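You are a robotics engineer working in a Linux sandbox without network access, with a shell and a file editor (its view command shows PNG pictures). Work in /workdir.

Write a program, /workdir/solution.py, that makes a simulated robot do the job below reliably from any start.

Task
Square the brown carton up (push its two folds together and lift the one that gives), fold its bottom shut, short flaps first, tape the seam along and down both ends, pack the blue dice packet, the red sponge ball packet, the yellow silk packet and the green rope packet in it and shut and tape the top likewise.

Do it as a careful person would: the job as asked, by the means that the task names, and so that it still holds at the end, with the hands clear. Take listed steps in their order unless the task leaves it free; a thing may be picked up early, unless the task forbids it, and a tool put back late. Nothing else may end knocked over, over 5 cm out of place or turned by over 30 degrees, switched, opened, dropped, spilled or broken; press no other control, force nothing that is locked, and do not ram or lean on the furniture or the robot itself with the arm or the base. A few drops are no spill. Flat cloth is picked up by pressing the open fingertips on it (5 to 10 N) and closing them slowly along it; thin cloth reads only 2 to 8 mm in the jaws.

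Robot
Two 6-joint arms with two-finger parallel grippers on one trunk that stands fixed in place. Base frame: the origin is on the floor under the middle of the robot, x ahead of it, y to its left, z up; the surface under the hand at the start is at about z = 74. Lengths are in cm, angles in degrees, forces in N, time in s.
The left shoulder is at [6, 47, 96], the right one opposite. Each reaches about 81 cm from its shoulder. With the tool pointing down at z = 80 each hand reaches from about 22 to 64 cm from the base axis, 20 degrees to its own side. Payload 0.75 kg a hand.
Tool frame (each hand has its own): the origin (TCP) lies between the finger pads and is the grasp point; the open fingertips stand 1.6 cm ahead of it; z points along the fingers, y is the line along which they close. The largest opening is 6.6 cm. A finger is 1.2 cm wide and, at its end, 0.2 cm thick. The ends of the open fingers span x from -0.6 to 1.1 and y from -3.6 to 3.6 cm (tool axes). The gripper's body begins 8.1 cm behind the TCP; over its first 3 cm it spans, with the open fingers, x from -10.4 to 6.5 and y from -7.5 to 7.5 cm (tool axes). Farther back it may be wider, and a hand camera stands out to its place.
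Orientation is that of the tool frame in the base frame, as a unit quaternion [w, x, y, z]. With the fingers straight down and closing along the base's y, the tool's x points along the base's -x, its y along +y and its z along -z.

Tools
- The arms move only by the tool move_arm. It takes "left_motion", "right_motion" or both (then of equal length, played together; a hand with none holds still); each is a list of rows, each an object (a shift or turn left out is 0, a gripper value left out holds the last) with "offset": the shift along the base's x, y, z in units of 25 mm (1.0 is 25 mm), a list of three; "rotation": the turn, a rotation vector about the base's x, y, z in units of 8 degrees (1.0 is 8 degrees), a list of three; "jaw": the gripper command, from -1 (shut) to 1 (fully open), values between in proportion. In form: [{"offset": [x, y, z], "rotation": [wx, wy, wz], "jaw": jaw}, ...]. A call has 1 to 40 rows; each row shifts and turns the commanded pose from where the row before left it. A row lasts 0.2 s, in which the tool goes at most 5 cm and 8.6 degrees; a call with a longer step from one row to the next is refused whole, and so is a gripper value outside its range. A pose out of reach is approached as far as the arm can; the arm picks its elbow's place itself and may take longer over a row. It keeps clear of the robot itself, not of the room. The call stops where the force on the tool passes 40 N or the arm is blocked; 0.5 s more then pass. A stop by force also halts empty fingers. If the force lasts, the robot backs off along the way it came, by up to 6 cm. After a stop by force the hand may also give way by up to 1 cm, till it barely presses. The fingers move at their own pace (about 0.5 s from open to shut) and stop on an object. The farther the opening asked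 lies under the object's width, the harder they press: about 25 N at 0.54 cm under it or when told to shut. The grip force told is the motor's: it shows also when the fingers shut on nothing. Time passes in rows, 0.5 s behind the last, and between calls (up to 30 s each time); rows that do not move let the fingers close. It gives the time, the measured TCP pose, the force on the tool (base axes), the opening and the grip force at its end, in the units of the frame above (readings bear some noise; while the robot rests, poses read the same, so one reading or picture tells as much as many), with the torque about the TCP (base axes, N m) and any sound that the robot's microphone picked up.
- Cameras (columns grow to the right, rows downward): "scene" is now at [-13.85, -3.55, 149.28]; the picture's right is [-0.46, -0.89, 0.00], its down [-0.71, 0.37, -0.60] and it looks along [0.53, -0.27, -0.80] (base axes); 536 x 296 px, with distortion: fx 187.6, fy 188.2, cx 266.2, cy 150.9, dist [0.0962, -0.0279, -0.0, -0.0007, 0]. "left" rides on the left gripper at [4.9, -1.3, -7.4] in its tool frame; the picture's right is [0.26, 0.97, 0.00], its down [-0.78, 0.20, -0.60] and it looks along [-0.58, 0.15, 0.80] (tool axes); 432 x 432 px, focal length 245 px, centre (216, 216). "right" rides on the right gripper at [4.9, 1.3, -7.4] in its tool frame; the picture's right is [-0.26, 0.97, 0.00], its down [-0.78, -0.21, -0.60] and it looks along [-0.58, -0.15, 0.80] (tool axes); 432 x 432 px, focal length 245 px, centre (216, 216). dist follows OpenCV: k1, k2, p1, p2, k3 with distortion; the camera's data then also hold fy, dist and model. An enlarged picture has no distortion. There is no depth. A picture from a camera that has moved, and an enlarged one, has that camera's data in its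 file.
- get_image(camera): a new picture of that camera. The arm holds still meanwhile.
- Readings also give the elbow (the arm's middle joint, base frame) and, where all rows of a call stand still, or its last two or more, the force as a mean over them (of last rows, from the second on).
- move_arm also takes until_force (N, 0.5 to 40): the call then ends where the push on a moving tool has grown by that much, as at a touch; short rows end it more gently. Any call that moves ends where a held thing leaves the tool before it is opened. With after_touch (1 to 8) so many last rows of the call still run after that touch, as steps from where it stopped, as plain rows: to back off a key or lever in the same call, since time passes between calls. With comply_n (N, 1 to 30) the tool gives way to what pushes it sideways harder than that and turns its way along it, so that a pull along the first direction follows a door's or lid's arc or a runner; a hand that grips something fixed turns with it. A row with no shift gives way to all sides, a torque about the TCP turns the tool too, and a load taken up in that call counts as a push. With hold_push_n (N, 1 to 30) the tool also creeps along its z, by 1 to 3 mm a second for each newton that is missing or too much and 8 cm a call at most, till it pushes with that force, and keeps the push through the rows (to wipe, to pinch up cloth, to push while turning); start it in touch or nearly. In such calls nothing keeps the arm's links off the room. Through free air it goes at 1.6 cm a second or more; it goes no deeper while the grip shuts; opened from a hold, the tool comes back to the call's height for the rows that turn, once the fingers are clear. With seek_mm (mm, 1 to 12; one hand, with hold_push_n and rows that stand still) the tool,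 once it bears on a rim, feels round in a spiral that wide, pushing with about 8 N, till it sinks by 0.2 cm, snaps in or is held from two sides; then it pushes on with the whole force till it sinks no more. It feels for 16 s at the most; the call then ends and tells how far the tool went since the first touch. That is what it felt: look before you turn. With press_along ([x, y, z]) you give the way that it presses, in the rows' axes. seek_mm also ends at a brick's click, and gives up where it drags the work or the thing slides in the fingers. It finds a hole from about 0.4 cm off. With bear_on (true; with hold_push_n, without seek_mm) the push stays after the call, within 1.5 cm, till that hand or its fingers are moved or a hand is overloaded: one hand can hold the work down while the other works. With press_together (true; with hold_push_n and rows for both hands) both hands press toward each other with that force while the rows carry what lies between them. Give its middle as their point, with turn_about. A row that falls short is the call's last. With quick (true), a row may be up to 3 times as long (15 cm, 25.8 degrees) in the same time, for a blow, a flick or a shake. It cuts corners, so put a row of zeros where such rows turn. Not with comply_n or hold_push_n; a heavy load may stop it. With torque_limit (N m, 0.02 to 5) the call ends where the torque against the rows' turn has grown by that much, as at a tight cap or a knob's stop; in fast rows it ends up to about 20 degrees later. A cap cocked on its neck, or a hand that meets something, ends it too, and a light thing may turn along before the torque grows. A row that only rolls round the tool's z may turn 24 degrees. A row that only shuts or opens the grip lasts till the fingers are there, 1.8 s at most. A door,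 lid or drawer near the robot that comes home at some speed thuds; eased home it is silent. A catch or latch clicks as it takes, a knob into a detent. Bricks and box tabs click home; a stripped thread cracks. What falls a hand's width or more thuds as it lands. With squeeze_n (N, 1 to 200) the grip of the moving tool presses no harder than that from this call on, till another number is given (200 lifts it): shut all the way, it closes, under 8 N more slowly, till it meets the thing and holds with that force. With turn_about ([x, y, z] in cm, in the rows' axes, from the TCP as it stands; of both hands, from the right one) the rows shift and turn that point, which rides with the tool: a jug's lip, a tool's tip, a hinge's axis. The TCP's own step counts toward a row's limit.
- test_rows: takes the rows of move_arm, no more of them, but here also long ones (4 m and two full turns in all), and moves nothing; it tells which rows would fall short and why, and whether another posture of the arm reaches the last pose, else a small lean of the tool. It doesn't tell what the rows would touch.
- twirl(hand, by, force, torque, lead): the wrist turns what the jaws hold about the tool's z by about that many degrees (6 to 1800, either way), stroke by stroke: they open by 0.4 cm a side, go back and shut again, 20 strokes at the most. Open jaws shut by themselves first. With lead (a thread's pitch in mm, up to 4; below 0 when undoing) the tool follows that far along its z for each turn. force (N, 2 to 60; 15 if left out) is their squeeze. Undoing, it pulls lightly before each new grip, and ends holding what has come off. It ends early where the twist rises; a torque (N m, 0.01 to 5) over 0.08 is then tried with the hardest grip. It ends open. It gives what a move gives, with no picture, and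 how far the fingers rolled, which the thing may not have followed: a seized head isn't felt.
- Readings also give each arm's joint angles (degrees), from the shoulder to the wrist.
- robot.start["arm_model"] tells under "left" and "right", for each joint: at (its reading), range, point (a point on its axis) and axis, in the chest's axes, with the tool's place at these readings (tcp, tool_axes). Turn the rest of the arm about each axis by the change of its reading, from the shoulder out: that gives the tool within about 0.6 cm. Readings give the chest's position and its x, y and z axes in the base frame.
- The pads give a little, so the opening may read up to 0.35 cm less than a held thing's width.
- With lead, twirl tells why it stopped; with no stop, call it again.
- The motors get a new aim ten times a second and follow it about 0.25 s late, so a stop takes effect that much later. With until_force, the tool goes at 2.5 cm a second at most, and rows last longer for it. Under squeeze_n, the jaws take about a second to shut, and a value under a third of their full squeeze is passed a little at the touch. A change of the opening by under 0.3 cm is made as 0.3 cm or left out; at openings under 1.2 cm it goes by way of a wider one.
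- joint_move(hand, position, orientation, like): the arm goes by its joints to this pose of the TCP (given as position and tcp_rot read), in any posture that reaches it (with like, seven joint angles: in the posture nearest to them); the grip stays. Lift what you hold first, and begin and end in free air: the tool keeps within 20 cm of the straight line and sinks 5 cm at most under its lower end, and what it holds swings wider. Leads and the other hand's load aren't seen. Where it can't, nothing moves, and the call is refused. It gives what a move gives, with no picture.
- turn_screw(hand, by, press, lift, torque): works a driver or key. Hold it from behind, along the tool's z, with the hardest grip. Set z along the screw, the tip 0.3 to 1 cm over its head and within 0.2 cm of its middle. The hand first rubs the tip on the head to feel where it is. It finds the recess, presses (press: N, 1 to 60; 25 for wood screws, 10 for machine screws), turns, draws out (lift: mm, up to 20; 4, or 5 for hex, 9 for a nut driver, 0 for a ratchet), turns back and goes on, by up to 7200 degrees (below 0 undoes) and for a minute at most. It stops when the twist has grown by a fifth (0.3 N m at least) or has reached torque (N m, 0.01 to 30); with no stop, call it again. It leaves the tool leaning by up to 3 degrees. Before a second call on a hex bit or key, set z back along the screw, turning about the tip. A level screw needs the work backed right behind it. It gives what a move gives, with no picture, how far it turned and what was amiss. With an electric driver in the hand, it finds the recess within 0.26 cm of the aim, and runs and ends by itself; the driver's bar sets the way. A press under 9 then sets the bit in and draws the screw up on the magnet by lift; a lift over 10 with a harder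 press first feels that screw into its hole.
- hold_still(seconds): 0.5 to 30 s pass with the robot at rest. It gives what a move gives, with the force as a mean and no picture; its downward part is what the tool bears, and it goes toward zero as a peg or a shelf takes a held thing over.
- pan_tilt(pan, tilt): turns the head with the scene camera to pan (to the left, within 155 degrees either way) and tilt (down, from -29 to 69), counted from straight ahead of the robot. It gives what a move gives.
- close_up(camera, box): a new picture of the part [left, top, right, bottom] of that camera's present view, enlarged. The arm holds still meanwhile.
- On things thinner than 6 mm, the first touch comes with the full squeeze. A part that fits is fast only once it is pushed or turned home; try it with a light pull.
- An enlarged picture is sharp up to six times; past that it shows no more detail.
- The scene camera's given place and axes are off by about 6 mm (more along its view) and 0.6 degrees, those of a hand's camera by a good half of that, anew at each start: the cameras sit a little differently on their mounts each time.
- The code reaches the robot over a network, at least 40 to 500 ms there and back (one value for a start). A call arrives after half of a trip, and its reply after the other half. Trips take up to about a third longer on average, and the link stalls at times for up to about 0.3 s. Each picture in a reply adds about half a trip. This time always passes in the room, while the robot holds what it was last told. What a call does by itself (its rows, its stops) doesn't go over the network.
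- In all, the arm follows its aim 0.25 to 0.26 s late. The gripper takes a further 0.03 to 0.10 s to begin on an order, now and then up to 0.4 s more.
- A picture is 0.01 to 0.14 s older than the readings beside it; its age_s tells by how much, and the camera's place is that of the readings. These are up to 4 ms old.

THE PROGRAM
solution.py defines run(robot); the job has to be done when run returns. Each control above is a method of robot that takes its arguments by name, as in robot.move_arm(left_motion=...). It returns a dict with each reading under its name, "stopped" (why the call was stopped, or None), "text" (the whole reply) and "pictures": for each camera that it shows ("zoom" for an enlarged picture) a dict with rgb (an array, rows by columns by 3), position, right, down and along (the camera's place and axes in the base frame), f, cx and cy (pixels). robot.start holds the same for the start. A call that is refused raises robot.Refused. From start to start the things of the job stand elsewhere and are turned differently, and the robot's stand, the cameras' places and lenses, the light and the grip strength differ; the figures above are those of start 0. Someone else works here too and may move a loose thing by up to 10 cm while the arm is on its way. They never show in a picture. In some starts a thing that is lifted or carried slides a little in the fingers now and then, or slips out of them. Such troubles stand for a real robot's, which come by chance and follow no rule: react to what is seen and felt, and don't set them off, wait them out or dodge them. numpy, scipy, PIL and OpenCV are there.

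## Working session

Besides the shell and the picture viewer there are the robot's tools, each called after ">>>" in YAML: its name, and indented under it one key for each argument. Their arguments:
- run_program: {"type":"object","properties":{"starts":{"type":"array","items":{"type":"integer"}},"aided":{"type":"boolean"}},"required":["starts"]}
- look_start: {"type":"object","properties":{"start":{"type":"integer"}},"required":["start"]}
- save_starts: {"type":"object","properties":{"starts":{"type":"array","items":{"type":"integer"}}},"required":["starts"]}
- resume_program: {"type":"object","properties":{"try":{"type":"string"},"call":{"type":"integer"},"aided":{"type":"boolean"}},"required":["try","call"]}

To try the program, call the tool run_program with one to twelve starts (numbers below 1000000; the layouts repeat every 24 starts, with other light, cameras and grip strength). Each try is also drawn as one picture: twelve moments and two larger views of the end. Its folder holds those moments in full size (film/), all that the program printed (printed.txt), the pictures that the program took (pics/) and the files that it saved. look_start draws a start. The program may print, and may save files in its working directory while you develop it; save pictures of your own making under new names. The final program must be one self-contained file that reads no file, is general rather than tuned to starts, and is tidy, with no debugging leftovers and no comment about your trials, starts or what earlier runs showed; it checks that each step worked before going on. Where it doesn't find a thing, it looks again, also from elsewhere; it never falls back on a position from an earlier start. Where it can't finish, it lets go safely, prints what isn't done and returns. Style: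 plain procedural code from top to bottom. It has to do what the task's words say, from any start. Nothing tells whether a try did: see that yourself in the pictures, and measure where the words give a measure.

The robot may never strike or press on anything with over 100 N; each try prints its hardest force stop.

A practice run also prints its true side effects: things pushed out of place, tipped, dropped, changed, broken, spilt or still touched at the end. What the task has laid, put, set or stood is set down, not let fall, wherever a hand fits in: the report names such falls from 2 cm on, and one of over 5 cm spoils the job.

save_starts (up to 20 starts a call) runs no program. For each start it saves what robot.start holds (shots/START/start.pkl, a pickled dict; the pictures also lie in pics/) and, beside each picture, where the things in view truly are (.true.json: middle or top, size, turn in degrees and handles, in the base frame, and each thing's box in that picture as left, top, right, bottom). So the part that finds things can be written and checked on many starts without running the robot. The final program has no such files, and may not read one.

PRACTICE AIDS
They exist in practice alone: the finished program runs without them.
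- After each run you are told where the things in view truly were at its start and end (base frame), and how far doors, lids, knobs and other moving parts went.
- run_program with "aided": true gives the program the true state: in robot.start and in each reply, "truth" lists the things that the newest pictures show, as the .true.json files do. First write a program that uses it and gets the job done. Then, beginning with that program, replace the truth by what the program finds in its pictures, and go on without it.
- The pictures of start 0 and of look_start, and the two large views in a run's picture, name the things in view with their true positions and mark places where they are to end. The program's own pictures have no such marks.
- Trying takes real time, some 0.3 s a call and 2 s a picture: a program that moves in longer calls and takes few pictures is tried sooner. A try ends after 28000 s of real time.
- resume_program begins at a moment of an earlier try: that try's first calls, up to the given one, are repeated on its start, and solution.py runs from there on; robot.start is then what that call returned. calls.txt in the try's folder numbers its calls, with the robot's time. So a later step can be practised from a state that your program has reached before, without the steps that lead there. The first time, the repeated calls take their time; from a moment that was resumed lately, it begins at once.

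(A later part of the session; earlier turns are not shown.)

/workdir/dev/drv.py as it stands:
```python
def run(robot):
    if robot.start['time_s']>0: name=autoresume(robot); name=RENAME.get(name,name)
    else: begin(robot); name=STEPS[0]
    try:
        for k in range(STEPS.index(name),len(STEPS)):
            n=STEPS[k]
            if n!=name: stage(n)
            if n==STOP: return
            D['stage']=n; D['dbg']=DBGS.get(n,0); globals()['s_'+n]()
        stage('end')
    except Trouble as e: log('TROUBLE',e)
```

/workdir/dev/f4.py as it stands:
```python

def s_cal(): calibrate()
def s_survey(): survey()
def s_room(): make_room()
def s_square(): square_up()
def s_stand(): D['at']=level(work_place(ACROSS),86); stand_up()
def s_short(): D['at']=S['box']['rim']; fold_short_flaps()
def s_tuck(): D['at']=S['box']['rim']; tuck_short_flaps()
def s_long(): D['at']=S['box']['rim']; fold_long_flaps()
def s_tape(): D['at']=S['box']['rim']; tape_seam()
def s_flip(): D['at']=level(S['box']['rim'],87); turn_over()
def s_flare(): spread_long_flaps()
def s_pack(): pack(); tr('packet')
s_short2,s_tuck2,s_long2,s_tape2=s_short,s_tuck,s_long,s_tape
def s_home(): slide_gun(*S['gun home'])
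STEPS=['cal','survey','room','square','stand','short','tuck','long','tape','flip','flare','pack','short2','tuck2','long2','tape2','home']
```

```bash
cd /workdir && ls && wc -l src/*.py && cat go.sh && cat mk.sh && cat dev/hooks.py
```

```text
__pycache__
dev
go.sh
last.sh
lg.sh
log.txt
logs.sh
mk.sh
mont.py
pics
runs
shots
solution.py
src
start0
view
  376 src/10_base.py
  207 src/20_see.py
  130 src/25_seebox.py
  111 src/30_calibrate.py
  231 src/50_flat.py
  322 src/60_box.py
  385 src/70_tape.py
  215 src/80_pack.py
   53 src/90_run.py
 2030 total
#!/bin/bash
# usage: go.sh STOP "dict(stage=level)"
cd /workdir; (cat dev/f4.py; echo "STOP='$1'; DBGS=${2:-{\}}; RENAME={'end':'${3:-end}'}"; cat dev/drv.py) > dev/_cur.py; ./mk.sh dev/_cur.py
#!/bin/bash
cd /workdir; cat src/*.py dev/hooks.py "$@" > solution.py; (cd /tmp && python3 -c "exec(open('/workdir/solution.py').read())") && echo built


# ================================================================ DEV
import re, pickle, builtins, time, sys, glob, traceback
np.set_printoptions(precision=1, suppress=True, linewidth=200)
_log = open('log.txt', 'w')
D = {'n': 0, 'T': {}, 'pics': []}
def log(*a):
    builtins.print(f"[{D['n']}]", *a, file=_log, flush=True)
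def _truth(r):
    for t in r.get('truth') or []: D['T'][t['name']] = t
def call(name, **args):
    r = getattr(S['robot'], name)(**args)
    D['n'] += 1
    if 'left_position' in r: S['reply'] = r
    _truth(r)
    if name in ('close_up', 'get_image'):
        f = sys._getframe(1); st = []
        while f and len(st) < 5: st.append(f.f_code.co_name); f = f.f_back
        pic = list(r['pictures'].values())[0]
        rec = dict(n=D['n'], by=st, tag=D.get('tag'), stage=D.get('stage'), cam=args['camera'], pic={k: v for k, v in pic.items()}, T={k: dict(v) for k, v in D['T'].items()},
                   seen=[t['name'] for t in r.get('truth') or []], reply={k: v for k, v in S['reply'].items() if k not in ('pictures', 'truth', 'arm_model')},
                   S={k: v for k, v in S.items() if k not in ('robot', 'reply', 'scene', 'back', 'sights', 'heard')})
        pickle.dump(rec, open(f"p{D['n']:04d}.pkl", 'wb'))
    elif 'text' in r:
        extra = [l for l in r['text'].split('\n') if l and not l.startswith(('time_s', 'left_', 'right_', 'chest', 'head', 'left joints', 'right joints', 'stops so far', 'stopped in'))]
        ex = ' / '.join(extra)
        if r.get('stopped') and 'until_force' not in args: log('  STOP', re.sub(r'the force on the tool passed its limit|\(the readings.*', '', str(r['stopped']))[11:90], sys._getframe(2).f_code.co_name, sys._getframe(3).f_code.co_name)
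        ex = re.sub(r'hand out of reach, approached as far as the arm can: |\(1 is at the shoulder\)', '', ex)
        if ex and ('short by' in ex or ('heard' in ex and 'heard: rip' not in ex) or D.get('verbose')): log('  >>', ex[:160])
    return r
def show(tag='', hands=HANDS):
    r = S['reply']; s = f"{tag} t={r['time_s']}"
    for h in hands:
        p, R = pose(h); cp, cR = aim(h)
        s += f" | {h[0]} p{p} e{p-cp} a{norm(rotvec(R@cR.T)):.1f} F{vec(*r[h+'_wrist_force'])} g{gap(h)}"
    log(s)
def ck(name):
    pickle.dump(({k: v for k, v in S.items() if k not in ('robot', 'reply')}, dict({k: D[k] for k in ('n', 'T')}, where=[S['reply'][h + '_position'] for h in HANDS], time=S['reply']['time_s'])), open(f'ck_{name}.pkl', 'wb'))
    log(f'#### ck {name} t={S["reply"]["time_s"]}')
def resume(robot, run, name):
    s, d = pickle.load(open(glob.glob(f'/workdir/runs/{run:03d}_*/ck_{name}.pkl')[0], 'rb'))
    S.update(dict(crept=set())); S.update(s); D.update(d); S['robot'] = robot; S['reply'] = robot.start; _truth(robot.start)
def ang():
    o = [''.join(w[0] for w in n.split()[2:]) + f"={t['now']:.0f}" for n, t in sorted(D['T'].items()) if 'now' in t]
    c = D['T'].get('brown carton')
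    log('     A', ' '.join(o), *([c['centre'], c['yaw'], c['tilt']] if c else []))
def tr(*names):
    for n, t in D['T'].items():
        if any(k in n for k in names): log('     T', n.replace('brown carton', 'bc'), t.get('centre', t.get('top')), *[f'{k}={t[k]}' for k in ('yaw', 'tilt', 'now') if k in t])
_call0 = call
def call(name, **args):
    old = {k: vec(*t['centre']) for k, t in D['T'].items() if 'centre' in t}
    r = _call0(name, **args)
    for t in r.get('truth') or []:
        n = t['name']
        if n in old and n in D.get('seen', ()) and ('packet' in n or n in ('brown carton', 'red tape gun', 'stock tray', 'carton leaflet')):
            d = norm(vec(*t['centre']) - old[n]); near = min(norm(pose(h)[0] - old[n]) for h in HANDS)
            held = n == 'brown carton' or gap('right') < 5 or gap('left') < 5
            if d > 1.0 and (not held or n in ('stock tray', 'carton leaflet')): log('  MOVED', n, old[n], t['centre'], f'hand {near:.0f}', [f.name for f in traceback.extract_stack()[-5:-1]])
    D['seen'] = [t['name'] for t in r.get('truth') or []]
    return r
def traced(name, after=None):
    f = globals()[name]
    def g(*a, **k):
        r = f(*a, **k)
        if after: after(r, *a, **k)
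        else: log(name, r if r is not None else '')
        return r
    globals()[name] = g
def _cmp(name, r, t, period, fix=None):
    if r is None: log(name, 'NOT FOUND'); return
    if t is None: log(name, r[0], f'{r[1]:.0f}'); return
    c = vec(*t['centre']) + (fix(t) if fix else 0)
    log(name, r[0], f'{r[1]:.0f}', 'err', (r[0] - c)[:2], f"{wrap(r[1] - t['yaw'], period):.0f}")
traced('find_flat', lambda r: _cmp('flat', r, D['T'].get('brown carton'), 360, lambda t: heading(t['yaw']) * 7.5))
traced('find_gun', lambda r: _cmp('gun' if not r or r[2] == 0 else f'gun !! FACE {r[2]}', r, D['T'].get('red tape gun'), 360))
traced('find_packet', lambda r, n, *a: _cmp(n, r, ([t for k, t in D['T'].items() if k.startswith(n) and 'packet' in k] or [None])[0], 180))
traced('fit_errors', lambda r, v: log('cal', r[0], f'{r[1]:.2f}'))
traced('touch_down', lambda r, h, *a: log('touch', h, r, f'tip z {min((pose(h)[0] + FINGERS[[0,1,2,3,8,9,10,11]] * vec(1, gap(h) / 6.6 + .03, 1) @ pose(h)[1].T)[:, 2]):.2f}'))
def stage(name):
    D['stage'] = name; ck(name)

def DBG(tag, *a, half=22, at=None):
    if not D.get('dbg'): return
    show(f'{tag} {[np.round(x,1).tolist() if not isinstance(x,dict) else x for x in a] if a else ""}')
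    if D['dbg'] > 1:
        c = D['T'].get('brown carton'); P = at if at is not None else D.get('at', vec(40, -18, 82))
        look_at(P, half)
    ang()

def autoresume(robot):
    best = None
    for f in glob.glob('/workdir/runs/*/ck_*.pkl'):
        d, name = f.rsplit('/', 1); name = name[3:-4]
        if int(d.split('/')[-1][:3]) < 55: continue
        l = [l for l in open(d + '/log.txt') if f'#### ck {name} t=' in l]
        if not l: continue
        dt = abs(float(l[-1].split(' t=')[1]) - robot.start['time_s'])
        if dt > 8: continue
        s, dd = pickle.load(open(f, 'rb'))
        e = sum(norm(vec(*w) - robot.start[h + '_position']) for h, w in zip(HANDS, dd.get('where', [s['aim'][h][0] for h in HANDS]))) + 0.1 * dt
        if best is None or e < best[0]: best = (e, s, dd, d, name)
    e, s, dd, d, name = best
    S.update(crept=set()); S['hand looks'] = False; S.update(s); S.get('box', {}).setdefault('strip', False); D.update(dd); S['robot'] = robot; S['reply'] = robot.start; _truth(robot.start); log(d[14:], name, f'{e:.2f}')
    return name

def true_box():
    T = D['T']; a = vec(*T['brown carton']['centre']); c = T['brown carton']; b = S['box']
    P = {n[13:]: t for n, t in T.items() if n.startswith('brown carton ') and n in D['seen']}
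    yaw = wrap(c['yaw'], 180, b['yaw']); u = heading(yaw); w = np.cross(Z, u)
    bw = [t['now'] for n, t in P.items() if n == 'back wall'] + [180 - t['now'] for n, t in P.items() if n in ('left wall', 'right wall')]
    back = [vec(*P['back wall']['centre'])] if 'back wall' in P else [vec(*t['pivot']) for n, t in P.items() if n.startswith('back') and 'flap' in n and not b.get('lying')]
    skew = b.get('skew', 0)
    if back:
        m = (a + back[0]) / 2; d = back[0] - a
        skew = -wrap(bearing(d) - yaw - 90, 180) if not b.get('lying') else np.degrees(np.arctan2(d @ u, d[2]))
    else: m = a + w * 7.65 * np.sign((b['rim'] - a) @ w)
    flaps = b['flaps'].copy()
    if not b.get('lying'):
        for n, t in P.items():
            d = vec(*t.get('centre', m)) - m
            if 'flap' in n and ('bottom' in n) == (b['rim'][2] > 88):
                k = (0 if d @ u > 0 else 1) if n.split()[0] in ('left', 'right') else (2 if d @ w > 0 else 3)
                flaps[k] = t['now']
    return dict(rim=level(m, b['rim'][2]), yaw=yaw, skew=skew, flaps=flaps, wall=180 - bw[0] if bw else 90, tilt=c['tilt'], z=m[2])
def _see_truth():
    b = S['box']; look_at(level(b['rim'], b['rim'][2] - 3), 22); t = true_box()
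    log('box', t['rim'], f"{t['yaw']:.0f}", t['flaps'], f"skew {t['skew']:.0f} tilt {t['tilt']} z {t['z']:.1f}")
    b.update(rim=t['rim'], yaw=t['yaw'], flaps=t['flaps'], skew=t['skew'])
if 'see_box' not in globals(): see_box = _see_truth
_call1 = call
def call(name, **args):
    r = _call1(name, **args)
    if name == 'move_arm' and D.get('dbg') == 3 and not D['stage'].startswith('tape') and min(pose(h)[0][2] for h in HANDS) < D.get('zmax', 97) and not any(f.name in ('come_down','travel','touch_down') for f in traceback.extract_stack()[-6:]):
        look_at(D.get('at', vec(40, -18, 82)), D.get('half', 22))
        s = ''
        for h in HANDS:
            if h + '_motion' in args:
                p, R = pose(h); s += f" {h[0]}{p + R @ TIPS} F{np.round(vec(*S['reply'][h + '_wrist_force'])).astype(int)}"
        T = D['T']; o = [''.join(w[0] for w in n.split()[2:]) + f"={t['now']:.0f}" for n, t in sorted(T.items()) if 'now' in t and n in D['seen'] and abs(t['now']) > 3 and n.split()[2:] not in (['back', 'wall'],)]
        c = T.get('brown carton'); log(s, *o, c['centre'], c['yaw'], c['tilt'])
    return r

def true_gun():
    g = D['T']['red tape gun']; G = vec(*g['centre']); d = G - vec(*g['handles'][0]); y = -pose('right')[1][:, 1]
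    n = unit(np.cross(d, y)); gx = rot(n, -np.degrees(np.arctan2(1.8, 9.3))) @ unit(d); gy = np.cross(n, gx)
    return G + 14.1 * gx - 5 * gy, np.column_stack([gx, gy, n])
def _gun_truth():
    p, R = pose('right'); look_at(p + R @ S['grip'][0] * 0.5, 19); c, G = true_gun()
    S['grip'] = R.T @ (c - p), R.T @ G; log('gun in hand', S['grip'][0], 'gx', S['grip'][1][:, 0].round(2).tolist(), 'model', gun_in_hand(45)[0], gun_in_hand(45)[1][:, 0].round(2).tolist())
if 'measure_gun' not in globals(): measure_gun = _gun_truth
def DBG_ROLL(place, lean, lag):
    if not D.get('dbg'): return
    rim, u, w = box_axes(); B = np.column_stack([u, w, Z]); p, R = pose('right')
    s = 'RIP' if heard('rip') else ''
    if D['dbg'] > 2:
        look_at(level(rim, rim[2] + 2), 20); c = D['T']['brown carton']; g = D['T']['red tape gun']; s += f" gun {g['tilt']} {g['yaw']:.0f}"
    log(f" {(place - rim) @ B} {lean} est {(roller() - rim) @ B} lag {lag @ B} skew {rotvec(R @ roller_at(place, lean)[1].T) @ B} tw {S['twist'] @ B} F{np.round(force('right') @ B).astype(int)}", s)
traced('measure_gun', lambda r: log('seat', S['seat'], f'{r:.0f}', 'true tilt', D['T']['red tape gun']['tilt'], 'est %.1f' % (90 - abs(np.degrees(np.arcsin((pose('right')[1] @ S['grip'][1])[2, 2]))))))

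traced('packet_near', lambda r, h, n, *a: _cmp(h + ' sees ' + n, r, ([t for k, t in D['T'].items() if k.startswith(n) and 'packet' in k] or [None])[0], 180))

def DBG_FLIP(point, goals):
    if not D.get('dbg'): return
    rim, u, w = box_axes(); B = np.column_stack([u, w, Z])
    log('  flip', point, *[f"{h[0]} {(pose(h)[0] - g[0]) @ B} {rotvec(pose(h)[1] @ g[1].T) @ B} F{force(h) @ w:.0f}" for h, g in goals.items()])

def from_picture(robot, run, n):
    r = pickle.load(open(glob.glob(f'/workdir/runs/{run:03d}_*/p{n:04d}.pkl')[0], 'rb'))
    st = glob.glob(f'/workdir/runs/{run:03d}_*')[0].split('_')[-1]
    s, d = pickle.load(open([f for f in sorted(glob.glob(f'/workdir/runs/*_{st}/ck_*.pkl')) if int(f.split('/')[-2][:3]) <= run][-1], 'rb'))
    S['hand looks'] = False; S.update(s); S.update(r['S']); D.update(n=n, T=r['T'], stage='tape', seen=r['seen']); S['robot'] = robot; S['reply'] = robot.start

def _box_after(r, cam, expected, *a):
    f, fit = r; keep = S.get('box'); S['box'] = f
    try:
        t = true_box(); e = '' if f['lying'] else f"err {(f['rim'] - t['rim'])[:2]}"
        log('box', f['rim'], f"{f['yaw']:.0f} fit {fit:.2f}", e, f"{f['yaw'] - t['yaw']:.0f} skew {f['skew']:.0f}/{t['skew']:.0f}", f['flaps'].round().astype(int), t['flaps'].round().astype(int), *([f"wall {t['wall']:.0f}"] if f['lying'] else [f"TILT {t['tilt']}"] if abs(t['tilt'] - 90) > 1 else []))
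    except Exception as e: log('box', f, fit)
    S['box'] = keep
traced('fit_box', _box_after)
_tg1 = true_gun
def true_gun():
    g = D['T']['red tape gun']; G = vec(*g['centre']); d = unit(G - vec(*g['handles'][0])); n0 = _tg1()[1][:, 2]
    if abs(d[2]) > 0.85: return _tg1()
    n = min((rot(d, a) @ n0 for a in np.arange(-25, 25, 0.25)), key=lambda n: abs(n[2] - cosd(g['tilt'])))
    gx = rot(n, -np.degrees(np.arctan2(1.8, 9.3))) @ d; A = np.column_stack([gx, np.cross(n, gx), n])
    return G + A @ GUN_ROLLER, A

traced('gun_lies_at', lambda r, *a: r or log('gun moved')); traced('is_taped', lambda r, *a: log('is_taped', a, r)); traced('gun_near', lambda r, *a: _cmp('gun near', r, D['T'].get('red tape gun'), 360)); traced('push_folds', lambda r, *a: log('push_folds', a[2], r))

def troller():
    look_at(level(S['box']['rim'], S['box']['rim'][2] + 4), 24); t = true_box(); c, G = true_gun()
    u = heading(t['yaw']); B = np.column_stack([u, np.cross(Z, u), Z]); p, R = pose('right'); g = R.T @ G
    rim0 = D.setdefault('rim0', t['rim'])
    return dict(r=(c - t['rim']) @ B, lean=np.degrees(np.arctan2(G[:, 0] @ u, -G[2, 0])), side=np.degrees(np.arcsin(G[:, 0] @ B[:, 1])),
                sw=np.degrees(np.arctan2(g[2, 0], g[0, 0])), pry=np.degrees(np.arcsin(g[1, 0])), box=((t['rim'] - rim0) @ B)[:2], yaw=t['yaw'], tilt=t['tilt'], B=B)
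def gun_yaw(u):
    g = D['T']['red tape gun']; G = pose('right')[1] @ S['grip'][1]; dd = vec(*g['centre']) - vec(*g['handles'][0])
    def res(x):
        A = turned(x) @ G
        return np.r_[(A @ vec(9.3, 1.8, 0) - dd) / 0.05, (np.degrees(np.arccos(abs(A[2, 2]))) - min(g['tilt'], 180 - g['tilt'])) / 0.4, wrap(bearing(A[:, 0]) - g['yaw']) * norm(A[:2, 0]) / 0.1]
    return turned(least_squares(res, np.zeros(3)).x) @ G, vec(*g['centre'])
def DBG_ROLL(place, lean, push):
    rim, u, w = box_axes(); e = S['end']
    s = ''.join(k[0].upper() for k in ('rip', 'snap') if heard(k)); T = -e * w @ S['reply']['right_torque']
    if not D.get('dbg'):
        if push and place[2] < 0: D.setdefault('roll', []).append(f"{place[2]:.0f}:{T:.1f}{s}")
        elif D.get('roll'): log('wall', *D.pop('roll'))
        if -1 < place[2] < -0.5 and push: log('wall', e, *D.pop('roll'), f'push {push:.1f}')
        return
    if place[0] > 13 and place[2] > -5: return
    look_at(level(rim, rim[2] + 4), 24); t = true_box(); ut = heading(t['yaw']); A, c = gun_yaw(ut); B = np.column_stack([ut * e, np.cross(Z, ut), Z]); g = pose('right')[1].T @ A
    log(f"{place[[0, 2]]} p{push:.1f} e{(roller() - rim) @ np.column_stack([u * e, w, Z])} T{(c + A @ GUN_ROLLER - t['rim']) @ B} l{np.degrees(np.arcsin(A[:, 0] @ B[:, 0])):.0f} c{np.degrees(np.arcsin(A[:, 0] @ B[:, 1])):.0f} y{np.degrees(np.arcsin(A[:, 2] @ B[:, 0])):.0f} q{S['reply']['right_joint angles'][5]:.0f} g{gap('right'):.2f} M{T:.2f}", *([f"b{(t['rim'] - rim)[:2]}"] if norm(t['rim'] - rim) > 1.2 else []), s)
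```

```bash
cd /workdir && cat src/70_tape.py
```

```text
# ---------------------------------------------------------------- taping

# For a strip that starts at the far end (1) or the near one (-1): where the pads take the handle in the gun's axes,
# the hand's roll on it, and how far the lifted gun then swivels about the pads. For the far end the handle comes to
# bear on the hand; for the near one it has to swing clear of it, or the wrist could not get there.
GUN_GRIPS = {1: (vec(-4.8, -1.8, -1.1), 180, 48), -1: (vec(-10.4, -1.8, -0.5), 0, 82)}
PADS = vec(0.3, 0, 1.2)

# Tries at a strip: how far to the left of the seam, how far down the end, and the torque that presses the roller on.
STRIPS = ((-0.4, 5.6, 1.0), (0.3, 6.0, 1.25), (-1.1, 5.2, 1.0), (-0.4, 6.5, 1.25))


class Dropped(Trouble):
    """The tape gun has left the jaws."""


def gun_in_hand(swivel, slide=0.0, depth=0.0, twist=0.0):
    """The roller's middle and the gun's axes in the right tool's frame."""
    spot, roll, _ = S['hold']
    G = rot(Z, roll - 180) @ rot(vec(0, 1, 0), -swivel) @ rot(Z, twist) @ np.diag([1.0, -1.0, -1.0])
    return PADS + G @ (GUN_ROLLER - spot - vec(slide, 0, depth)), G


def measure_gun():
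    """Finds how the gun sits in the jaws, from its red handle and its orange tape."""
    p, R = pose('right')
    cam = look_at(p + R @ (S['grip'][0] - S['grip'][1] @ (GUN_ROLLER + vec(3, 0, 0))), 19)
    maps = colours(cam['rgb'])
    clear = 1 - maps['robot']
    red, orange = (2 * maps['red'] - 1) * clear, (2 * maps['orange'] - 1) * (1 - maps['red']) * clear
    area = (cam['f'] / norm(p - cam['place'])) ** 2
    loose = vec(20, 1, 1, 1.2)

    def score(x):
        roller, G = gun_in_hand(*x)
        handle, *tape = (p + (roller + (solid - GUN_ROLLER) @ G.T) @ R.T for solid in (GUN_HANDLE, GUN_ROLL, GUN_TAPE))
        fit = (silhouette(cam, [handle]) * red).sum() + (silhouette(cam, tape) * orange).sum()
        return fit / area - 0.5 * norm((x - S['seat']) / loose) ** 2

    first = max((S['seat'] + vec(a, 0, 0, 0) for a in range(-50, 26, 2)), key=score)
    S['seat'], best = climb(score, first, vec(2, 0.7, 0.5, 1.5))
    S['grip'] = gun_in_hand(*S['seat'])
    return best


def hanging(lined_up):
    """The right hand's pose with the gun hanging low over the table, turned for its strip or as it is laid down."""
    spot, roll, swivel = S['hold']
    p = vec(49, S['box']['rim'][1] - 37, TABLE + 3.7 + (15.35 - spot[0]) * sind(swivel) + 2.5 * cosd(swivel))
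    return p, tilted(heading(bearing(p - shoulder('right'))), 0, -85 if lined_up else roll - 20)


def gun_grip(place, yaw):
    spot, roll, _ = S['hold']
    return tool_at(place + rot(Z, yaw) @ spot, tilted(heading(yaw), 5, roll), PADS)


def holds_gun():
    return 1.4 < gap('right') < 3.3


def mind_gun():
    if not holds_gun():
        raise Dropped('the tape gun slipped out of the jaws')


def carry_gun(goal, step=2, turn=5):
    mind_gun()
    travel(right=goal, step=step, turn=turn)
    mind_gun()


def lift_gun():
    """Lets the gun swivel down in the jaws as it is lifted."""
    S['busy'].add('right')
    S['seat'] = vec(S['hold'][2], 0, 0, 0)
    S['grip'] = gun_in_hand(*S['seat'])
    shift(right=Z * 8, step=1, still=3)
    shift(right=Z * (hanging(False)[0] - aim('right')[0])[2], step=2, still=3)
    carry_gun(hanging(False))


def swivel_gun():
    """Tips the hand so that a gun which the pads hold too stiffly swivels the rest of the way."""
    measure_gun()
    lack = max(0, S['hold'][2] - S['seat'][0])
    p, R = hanging(True)
    carry_gun((p, R @ rot(vec(0, -1, 0), lack)))
    S['seat'][0] += lack
    S['grip'] = gun_in_hand(*S['seat'])


def let_gun_go():
    jaws('right', 5.6)
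    relax('right')
    shift(right=Z * 12, step=2)
    park('right')
    S['busy'].discard('right')


def put_gun_back():
    """Sets the gun's head down first and draws the handle down after it."""
    place, yaw = S['gun rest']
    p, R = gun_grip(place, yaw)
    length = 15.35 - S['hold'][0][0] - S['seat'][1]
    way = [(p + heading(yaw) * length * max(0, 1 - 1.25 * cosd(a)) + Z * (length * sind(a) + 2.2 * cosd(a) - 1.7), R)
           for a in np.linspace(min(90, S['seat'][0] + 10), 9, 8)]
    carry_gun(hanging(False), 4, 8)
    carry_gun(raised(way[0], 2))
    move(right=way + [(p + Z * 1.5, R)], step=1, still=2)
    mind_gun()
    move(right=(p, R), step=0.3, until_force=12)
    DBG('laid', at=p)
    let_gun_go()


def roomiest(poses):
    """Which of some poses of the right hand is the easiest beside the box, and how bad even that one is."""
    faults = [max(0, strain('right', p, R)) + max(0, 1 - room_by_box(p, R, BOX_HALF, 0.5)) for p, R in poses]
    k = int(np.argmin([fault + 0.02 * np.degrees(np.arccos(-R[2, 2] * 0.9999)) for fault, (_, R) in zip(faults, poses)]))
    return k, faults[k]


def pick_gun_up(place, yaw, face):
    """Takes a fallen gun by the end of its handle, so that it hangs straight and can be laid down either way up.

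    False if the hand cannot get there.
    """
    spot = GUN_GRIPS[-1][0]

    def grip(roll, lean, tilt):
        return tool_at(place + rot(Z, yaw) @ (spot * vec(1, cosd(face), 1)),
                       rot(heading(yaw), lean) @ tilted(heading(yaw), tilt, roll), PADS)

    options = [(roll, lean, tilt) for roll in (0, 180) for lean in range(-32, 33, 8) for tilt in range(-20, 21, 10)]
    k, fault = roomiest([grip(*option) for option in options])
    DBG('fallen', options[k], fault)
    if fault > 1.5:
        return False
    p, R = grip(*options[k])
    travel(right=[(level(p - R[:, 2] * 18, 102), R, 5.3), (p - R[:, 2] * 10, R)], still=2)
    place, yaw = gun_near(place, yaw, face)
    p, R = grip(*options[k])
    follow(right=[(p - R[:, 2] * back, R) for back in (8, 5, 2.5, 1, 0)], gain=0.8, step=1.2, still=1)
    jaws('right', 0, 6)
    DBG('gripped', at=p)
    mind_gun()
    S['hold'] = spot, (options[k][0] + face) % 360, 90
    shift(right=Z * 1.5 - R[:, 2] * FLAT * 8, step=1)
    lift_gun()
    return True


def drag_gun(place, yaw):
    """Drags a fallen gun past the box toward its resting place, with the fingertips on its roll."""
    roll = level(place + heading(yaw) * 3.5, TABLE + 6.5)
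    rest = level(S['gun rest'][0], roll[2])
    past = vec(roll[0], min(roll[1], S['box']['rim'][1] - 22), roll[2])
    axes = [tilted(heading(a), tilt) for a in range(-30, 121, 15) for tilt in (0, 12, 24, 36)]
    R = axes[roomiest([tool_at(roll, R) for R in axes])[0]]
    travel(right=tool_at(level(roll, 100), R) + (2.5,))
    come_down(right=tool_at(roll + Z * 5, R))
    move(right=aim('right'), hold_push_n=10, press_along=[0, 0, -1], still=25)
    DBG('on gun', at=roll)
    for leg in (past - roll, rest - past):
        shift(right=leg, step=0.8, hold_push_n=10, press_along=[0, 0, -1])
    park('right')


def tip_gun(place, yaw, face):
    """Tips a gun that stands on edge onto its plate, or the other way where the box leaves no room for that."""
    roll = level(place + heading(yaw) * 3, TABLE + 8.5)
    d = heading(yaw + face)
    if clearance([roll + d * 10], S['box']['rim'], S['box']['yaw'], BOX_HALF) < 0:
        d = -d
    R = tilted(heading(bearing(roll - shoulder('right'))), 10)
    travel(right=tool_at(roll - d * 6 + Z * 13, R) + (0,))
    follow(right=[tool_at(roll - d * 6 + Z * z, R) for z in (6, 0)], step=1.5)
    shift(right=d * 9, step=0.6, still=3)
    park('right')


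def tidy_gun():
    """Sees to it that the gun lies hub up at its resting place."""
    for attempt in range(7):
        place, yaw, face = insist('the tape gun', find_gun)
        if face == 0 and norm(place - S['gun rest'][0]) < 5 and abs(wrap(yaw - S['gun rest'][1])) < 18:
            return place, yaw
        try:
            if abs(face) == 90 and attempt % 3 < 2:
                tip_gun(place, yaw, face)
            elif abs(face) != 90 and pick_gun_up(place, yaw, face):
                put_gun_back()
            else:
                drag_gun(place, yaw)
        except Dropped:
            let_gun_go()
    raise Trouble('I cannot lay the fallen tape gun back')


def take_gun():
    for _ in range(4):
        place, yaw = tidy_gun()
        S['hold'] = GUN_GRIPS[S['end']]
        grip = gun_grip(place, yaw)
        travel(right=raised(grip, 14) + (5.3,))
        follow(right=[raised(grip, z) for z in (11, 9)], step=1.2, still=1)
        come_down(5, right=gun_grip(*gun_near(place, yaw, 0)))
        jaws('right', 0, 6)
        DBG('gripped', at=grip[0])
        if holds_gun() and gun_lies_at(place, yaw):
            return lift_gun()
        let_gun_go()
    raise Trouble('I cannot take the tape gun')


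def roller():
    p, R = pose('right')
    return p + R @ S['grip'][0]


def roller_at(place, lean, cant=0.0):
    """The right hand's pose for a place of the roller.

    That is counted from the middle of the rim: toward the end where the strip starts, to the left and up.
    The handle leans the way that the strip runs, and cants to the right. Pressing on a wall cocks it in
    the jaws, which the hand makes up for there.
    """
    rim, u, w = box_axes()
    out, (roller, G) = u * S['end'], S['grip']
    gun = rot(u, cant) @ rot(-w * S['end'], lean) @ np.column_stack([-Z, out, -w * S['end']])
    gun = gun @ rot(vec(1, 0, 0), 5 if place[2] < 0.5 else 0)
    return tool_at(rim + np.column_stack([out, w, Z]) @ place, gun @ G.T, roller)


def roll_along(way, lean, cant=0.0, push=0.0, **options):
    """Leads the roller through some places, with the hand's lag made up for.

    The push aims beyond the wall. In that direction the soft wrist is left to give way, which presses the roller on
    and also swivels the gun a little to the right.
    """
    _, u, w = box_axes()
    for place in way:
        mind_gun()
        p, R = roller_at(vec(*place) + vec(-push, 0.2 * max(push, 0), 0), lean, cant)
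        goal = p + R @ S['grip'][0]
        move(right=tool_at(goal + S['lag'], turned(S['twist']) @ R, S['grip'][0]), step=0.6, turn=2.5, **options)
        miss, askew = goal - roller(), rotvec(R @ pose('right')[1].T)
        if push:
            miss = u * (u @ (p - pose('right')[0])) + w * (w @ miss) / 2 + Z * miss[2]
            askew -= w * (w @ askew)
        S['lag'] = np.clip(S['lag'] + 0.6 * miss * (FLAT if 'hold_push_n' in options else 1), -4, 4)
        S['twist'] = np.clip(S['twist'] + 0.6 * askew, -12, 12)
        DBG_ROLL(vec(*place), lean, push)


def roll_up_end(aside, depth, torque):
    """Starts a strip well down an end of the box and rolls it up to the rim. Gives the lean, cant and push there."""
    lean = 3 if upright() else -1 if S['end'] > 0 else -3
    height = S['end'] - 1

    def load():
        return -S['end'] * box_axes()[2] @ S['reply']['right_torque']

    S.update(lag=np.zeros(3), twist=np.zeros(3))
    carry_gun(hanging(True), 4, 8)
    if S['end'] < 0:
        swivel_gun()
    carry_gun(roller_at(vec(15.5, -18, height + 2), lean, 8))
    measure_gun()
    cant = next((k for k in range(10) if stretch('right', *roller_at(vec(12.6, 0, -1), lean, k)) < 58
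                 and inverse('right', *roller_at(vec(12.6, 0, -1), lean, k))[4] < 119), 10)
    DBG('cant', cant)
    move(right=roller_at(vec(15.5, aside, height), lean, cant + 3), step=2, still=2)
    roll_along([(15.5, aside, height)] * 2, lean, cant + 2)
    measure_gun()
    roll_along([(14.8, aside, z) for z in (height - 1, -3.5, 1 - depth, -depth)], lean, cant)
    for push in np.arange(-1, 5.7, 0.6):
        roll_along([(12.6, aside, -depth)], lean, cant, push, still=2)
        if load() > torque - 0.15:
            break
    for z in np.linspace(-depth, -0.7, 7)[1:]:
        roll_along([(12.6, aside, z)], lean, cant, push, still=2)
        push = np.clip(push + np.clip(torque - load(), -0.4, 0.4), 0.3, 6)
    return lean, cant, push


def roll_along_seam(aside, lean, cant, push):
    """Goes on from the far end over the rim and along the seam. The left hand makes way for it halfway."""
    press = {'hold_push_n': 6, 'press_along': [0, 0, -1]}
    roll_along([(12.6, aside, 0)], lean + 3, cant, push / 2)
    S['lag'] *= vec(0.5, 0.5, 1)
    roll_along([(12.4, aside, 1.5)], 7, cant)
    roll_along([(11.6, aside, 3)], 11, cant / 2)
    roll_along([(10.8, aside, 4)], 15)
    measure_gun()

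    # The roller may slip off while it presses the tape on the rim, so it is set down once more behind that.
    roll_along([(10.6, aside, z) for z in (3.3, 2.3)], 15)
    roll_along([(10.6, aside, 1.6)], 15, still=9, **press)
    roll_along([(10.6, aside, 5), (9, aside, 4.5), (9, aside, 3.3), (9, aside, 2.3)], 15)
    roll_along([(9, aside, 1.6)], 15, still=9, **press)
    roll_along([(x, aside, 1.6) for x in (8, 6.8, 5.2)], 15, **press)
    S['box']['strip'] = True
    let_up('left')
    hold_top(0, 5.5, 0, 10)
    measure_gun()
    top = roller()[2]
    for x in (3.2, 1.3, -0.6, -2.5, -4.4, -6.3, -8.2, -9.4, -10.3):
        roll_along([(x, aside, 1.6)], 15, **press)
        if roller()[2] < top - 0.6:
            break


def lay_strip(end, seam, aside, depth, torque):
    """Tapes one end of the box, and the seam after it if asked. Taking the gun aside snaps the tape off."""
    S['end'] = end
    if 'left' not in S['busy']:
        hold_top(*((-4.5, 0, 6.6, 18) if end > 0 else (2, 2.5, 6.6, 17)))
    see_box()
    _, u, w = box_axes()
    try:
        take_gun()
        lean, cant, push = roll_up_end(aside, depth, torque)
        if seam:
            roll_along_seam(aside, lean, cant, push)
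            shift(right=Z * 10, step=1)
        else:
            shift(right=u * end * (push + 3) - Z * 0.5, step=1)
        shift(right=-w * 18, step=1.5)
        carry_gun(hanging(True))
        reset_aim('right')
        put_gun_back()
    except Dropped:
        let_gun_go()
        leave_top()
        tidy_gun()
        if not S['box']['strip']:
            S['box'] = insist('the box', likeliest_box, dict(S['box'], flaps=vec(90, 90, 50, 50)), S['box'])
            return fold_long_flaps()
    else:
        leave_top()
    see_box()


def shows_tape(cam, first, last):
    """Whether a picture shows tape all the way from one point of the box to another, by its left edge."""
    line = np.linspace(first, last, int(norm(last - first) * 5))
    across = np.outer(np.arange(-1.2, 6, 0.1), box_axes()[2])
    red = sample(colours(cam['rgb'])['r'], project(cam, line[:, None] + across))
    step = max((red[:, k:k + 12].mean(1) - red[:, k + 18:k + 30].mean(1) for k in range(42)), key=np.mean)
    log('   taped', np.round(100 * ndimage.uniform_filter1d(step, 4)).astype(int)[::max(1, len(line) // 14)])
    return ndimage.uniform_filter1d(step, 4).min() > 0.04


def is_taped(end, seam):
    """Looks at the seam or at an end. On the upright box the tape there has to meet the bottom's."""
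    rim, u, w = box_axes()
    tail = [rim + u * end * 11.4 - Z * depth for depth in (1, 6 if upright() else 4.7)]
    if seam:
        return shows_tape(look_at(rim - u * 3, 14), rim + u * 10.2 + Z * 0.2, rim - u * 10.2 + Z * 0.2)
    if end < 0:
        return shows_tape(look_at(rim - u * 3, 14), *tail)
    R = pointing(w * cosd(35) - Z * sind(35), u)
    travel(right=[(rim + u * 15.5 - w * k + Z * z, R) for k, z in ((15, 12), (7, 2))], still=2)
    cam = hand_view('right')
    shift(right=Z * 10 - w * 8)
    park('right')
    return shows_tape(cam, *tail)


def tape_seam():
    """Tapes the flaps that the left hand holds down.

    The jaws can only press the roller on an end with the gun hanging, so each end gets a strip that starts there.
    """
    for end, seam in ((1, True), (1, False), (-1, False)):
        tries = list(STRIPS)
        while 'left' in S['busy'] or not is_taped(end, seam):
            if not tries:
                raise Trouble('the tape does not stick all the way')
            lay_strip(end, seam, *tries.pop(0))
    S['box']['taped'] = True
```

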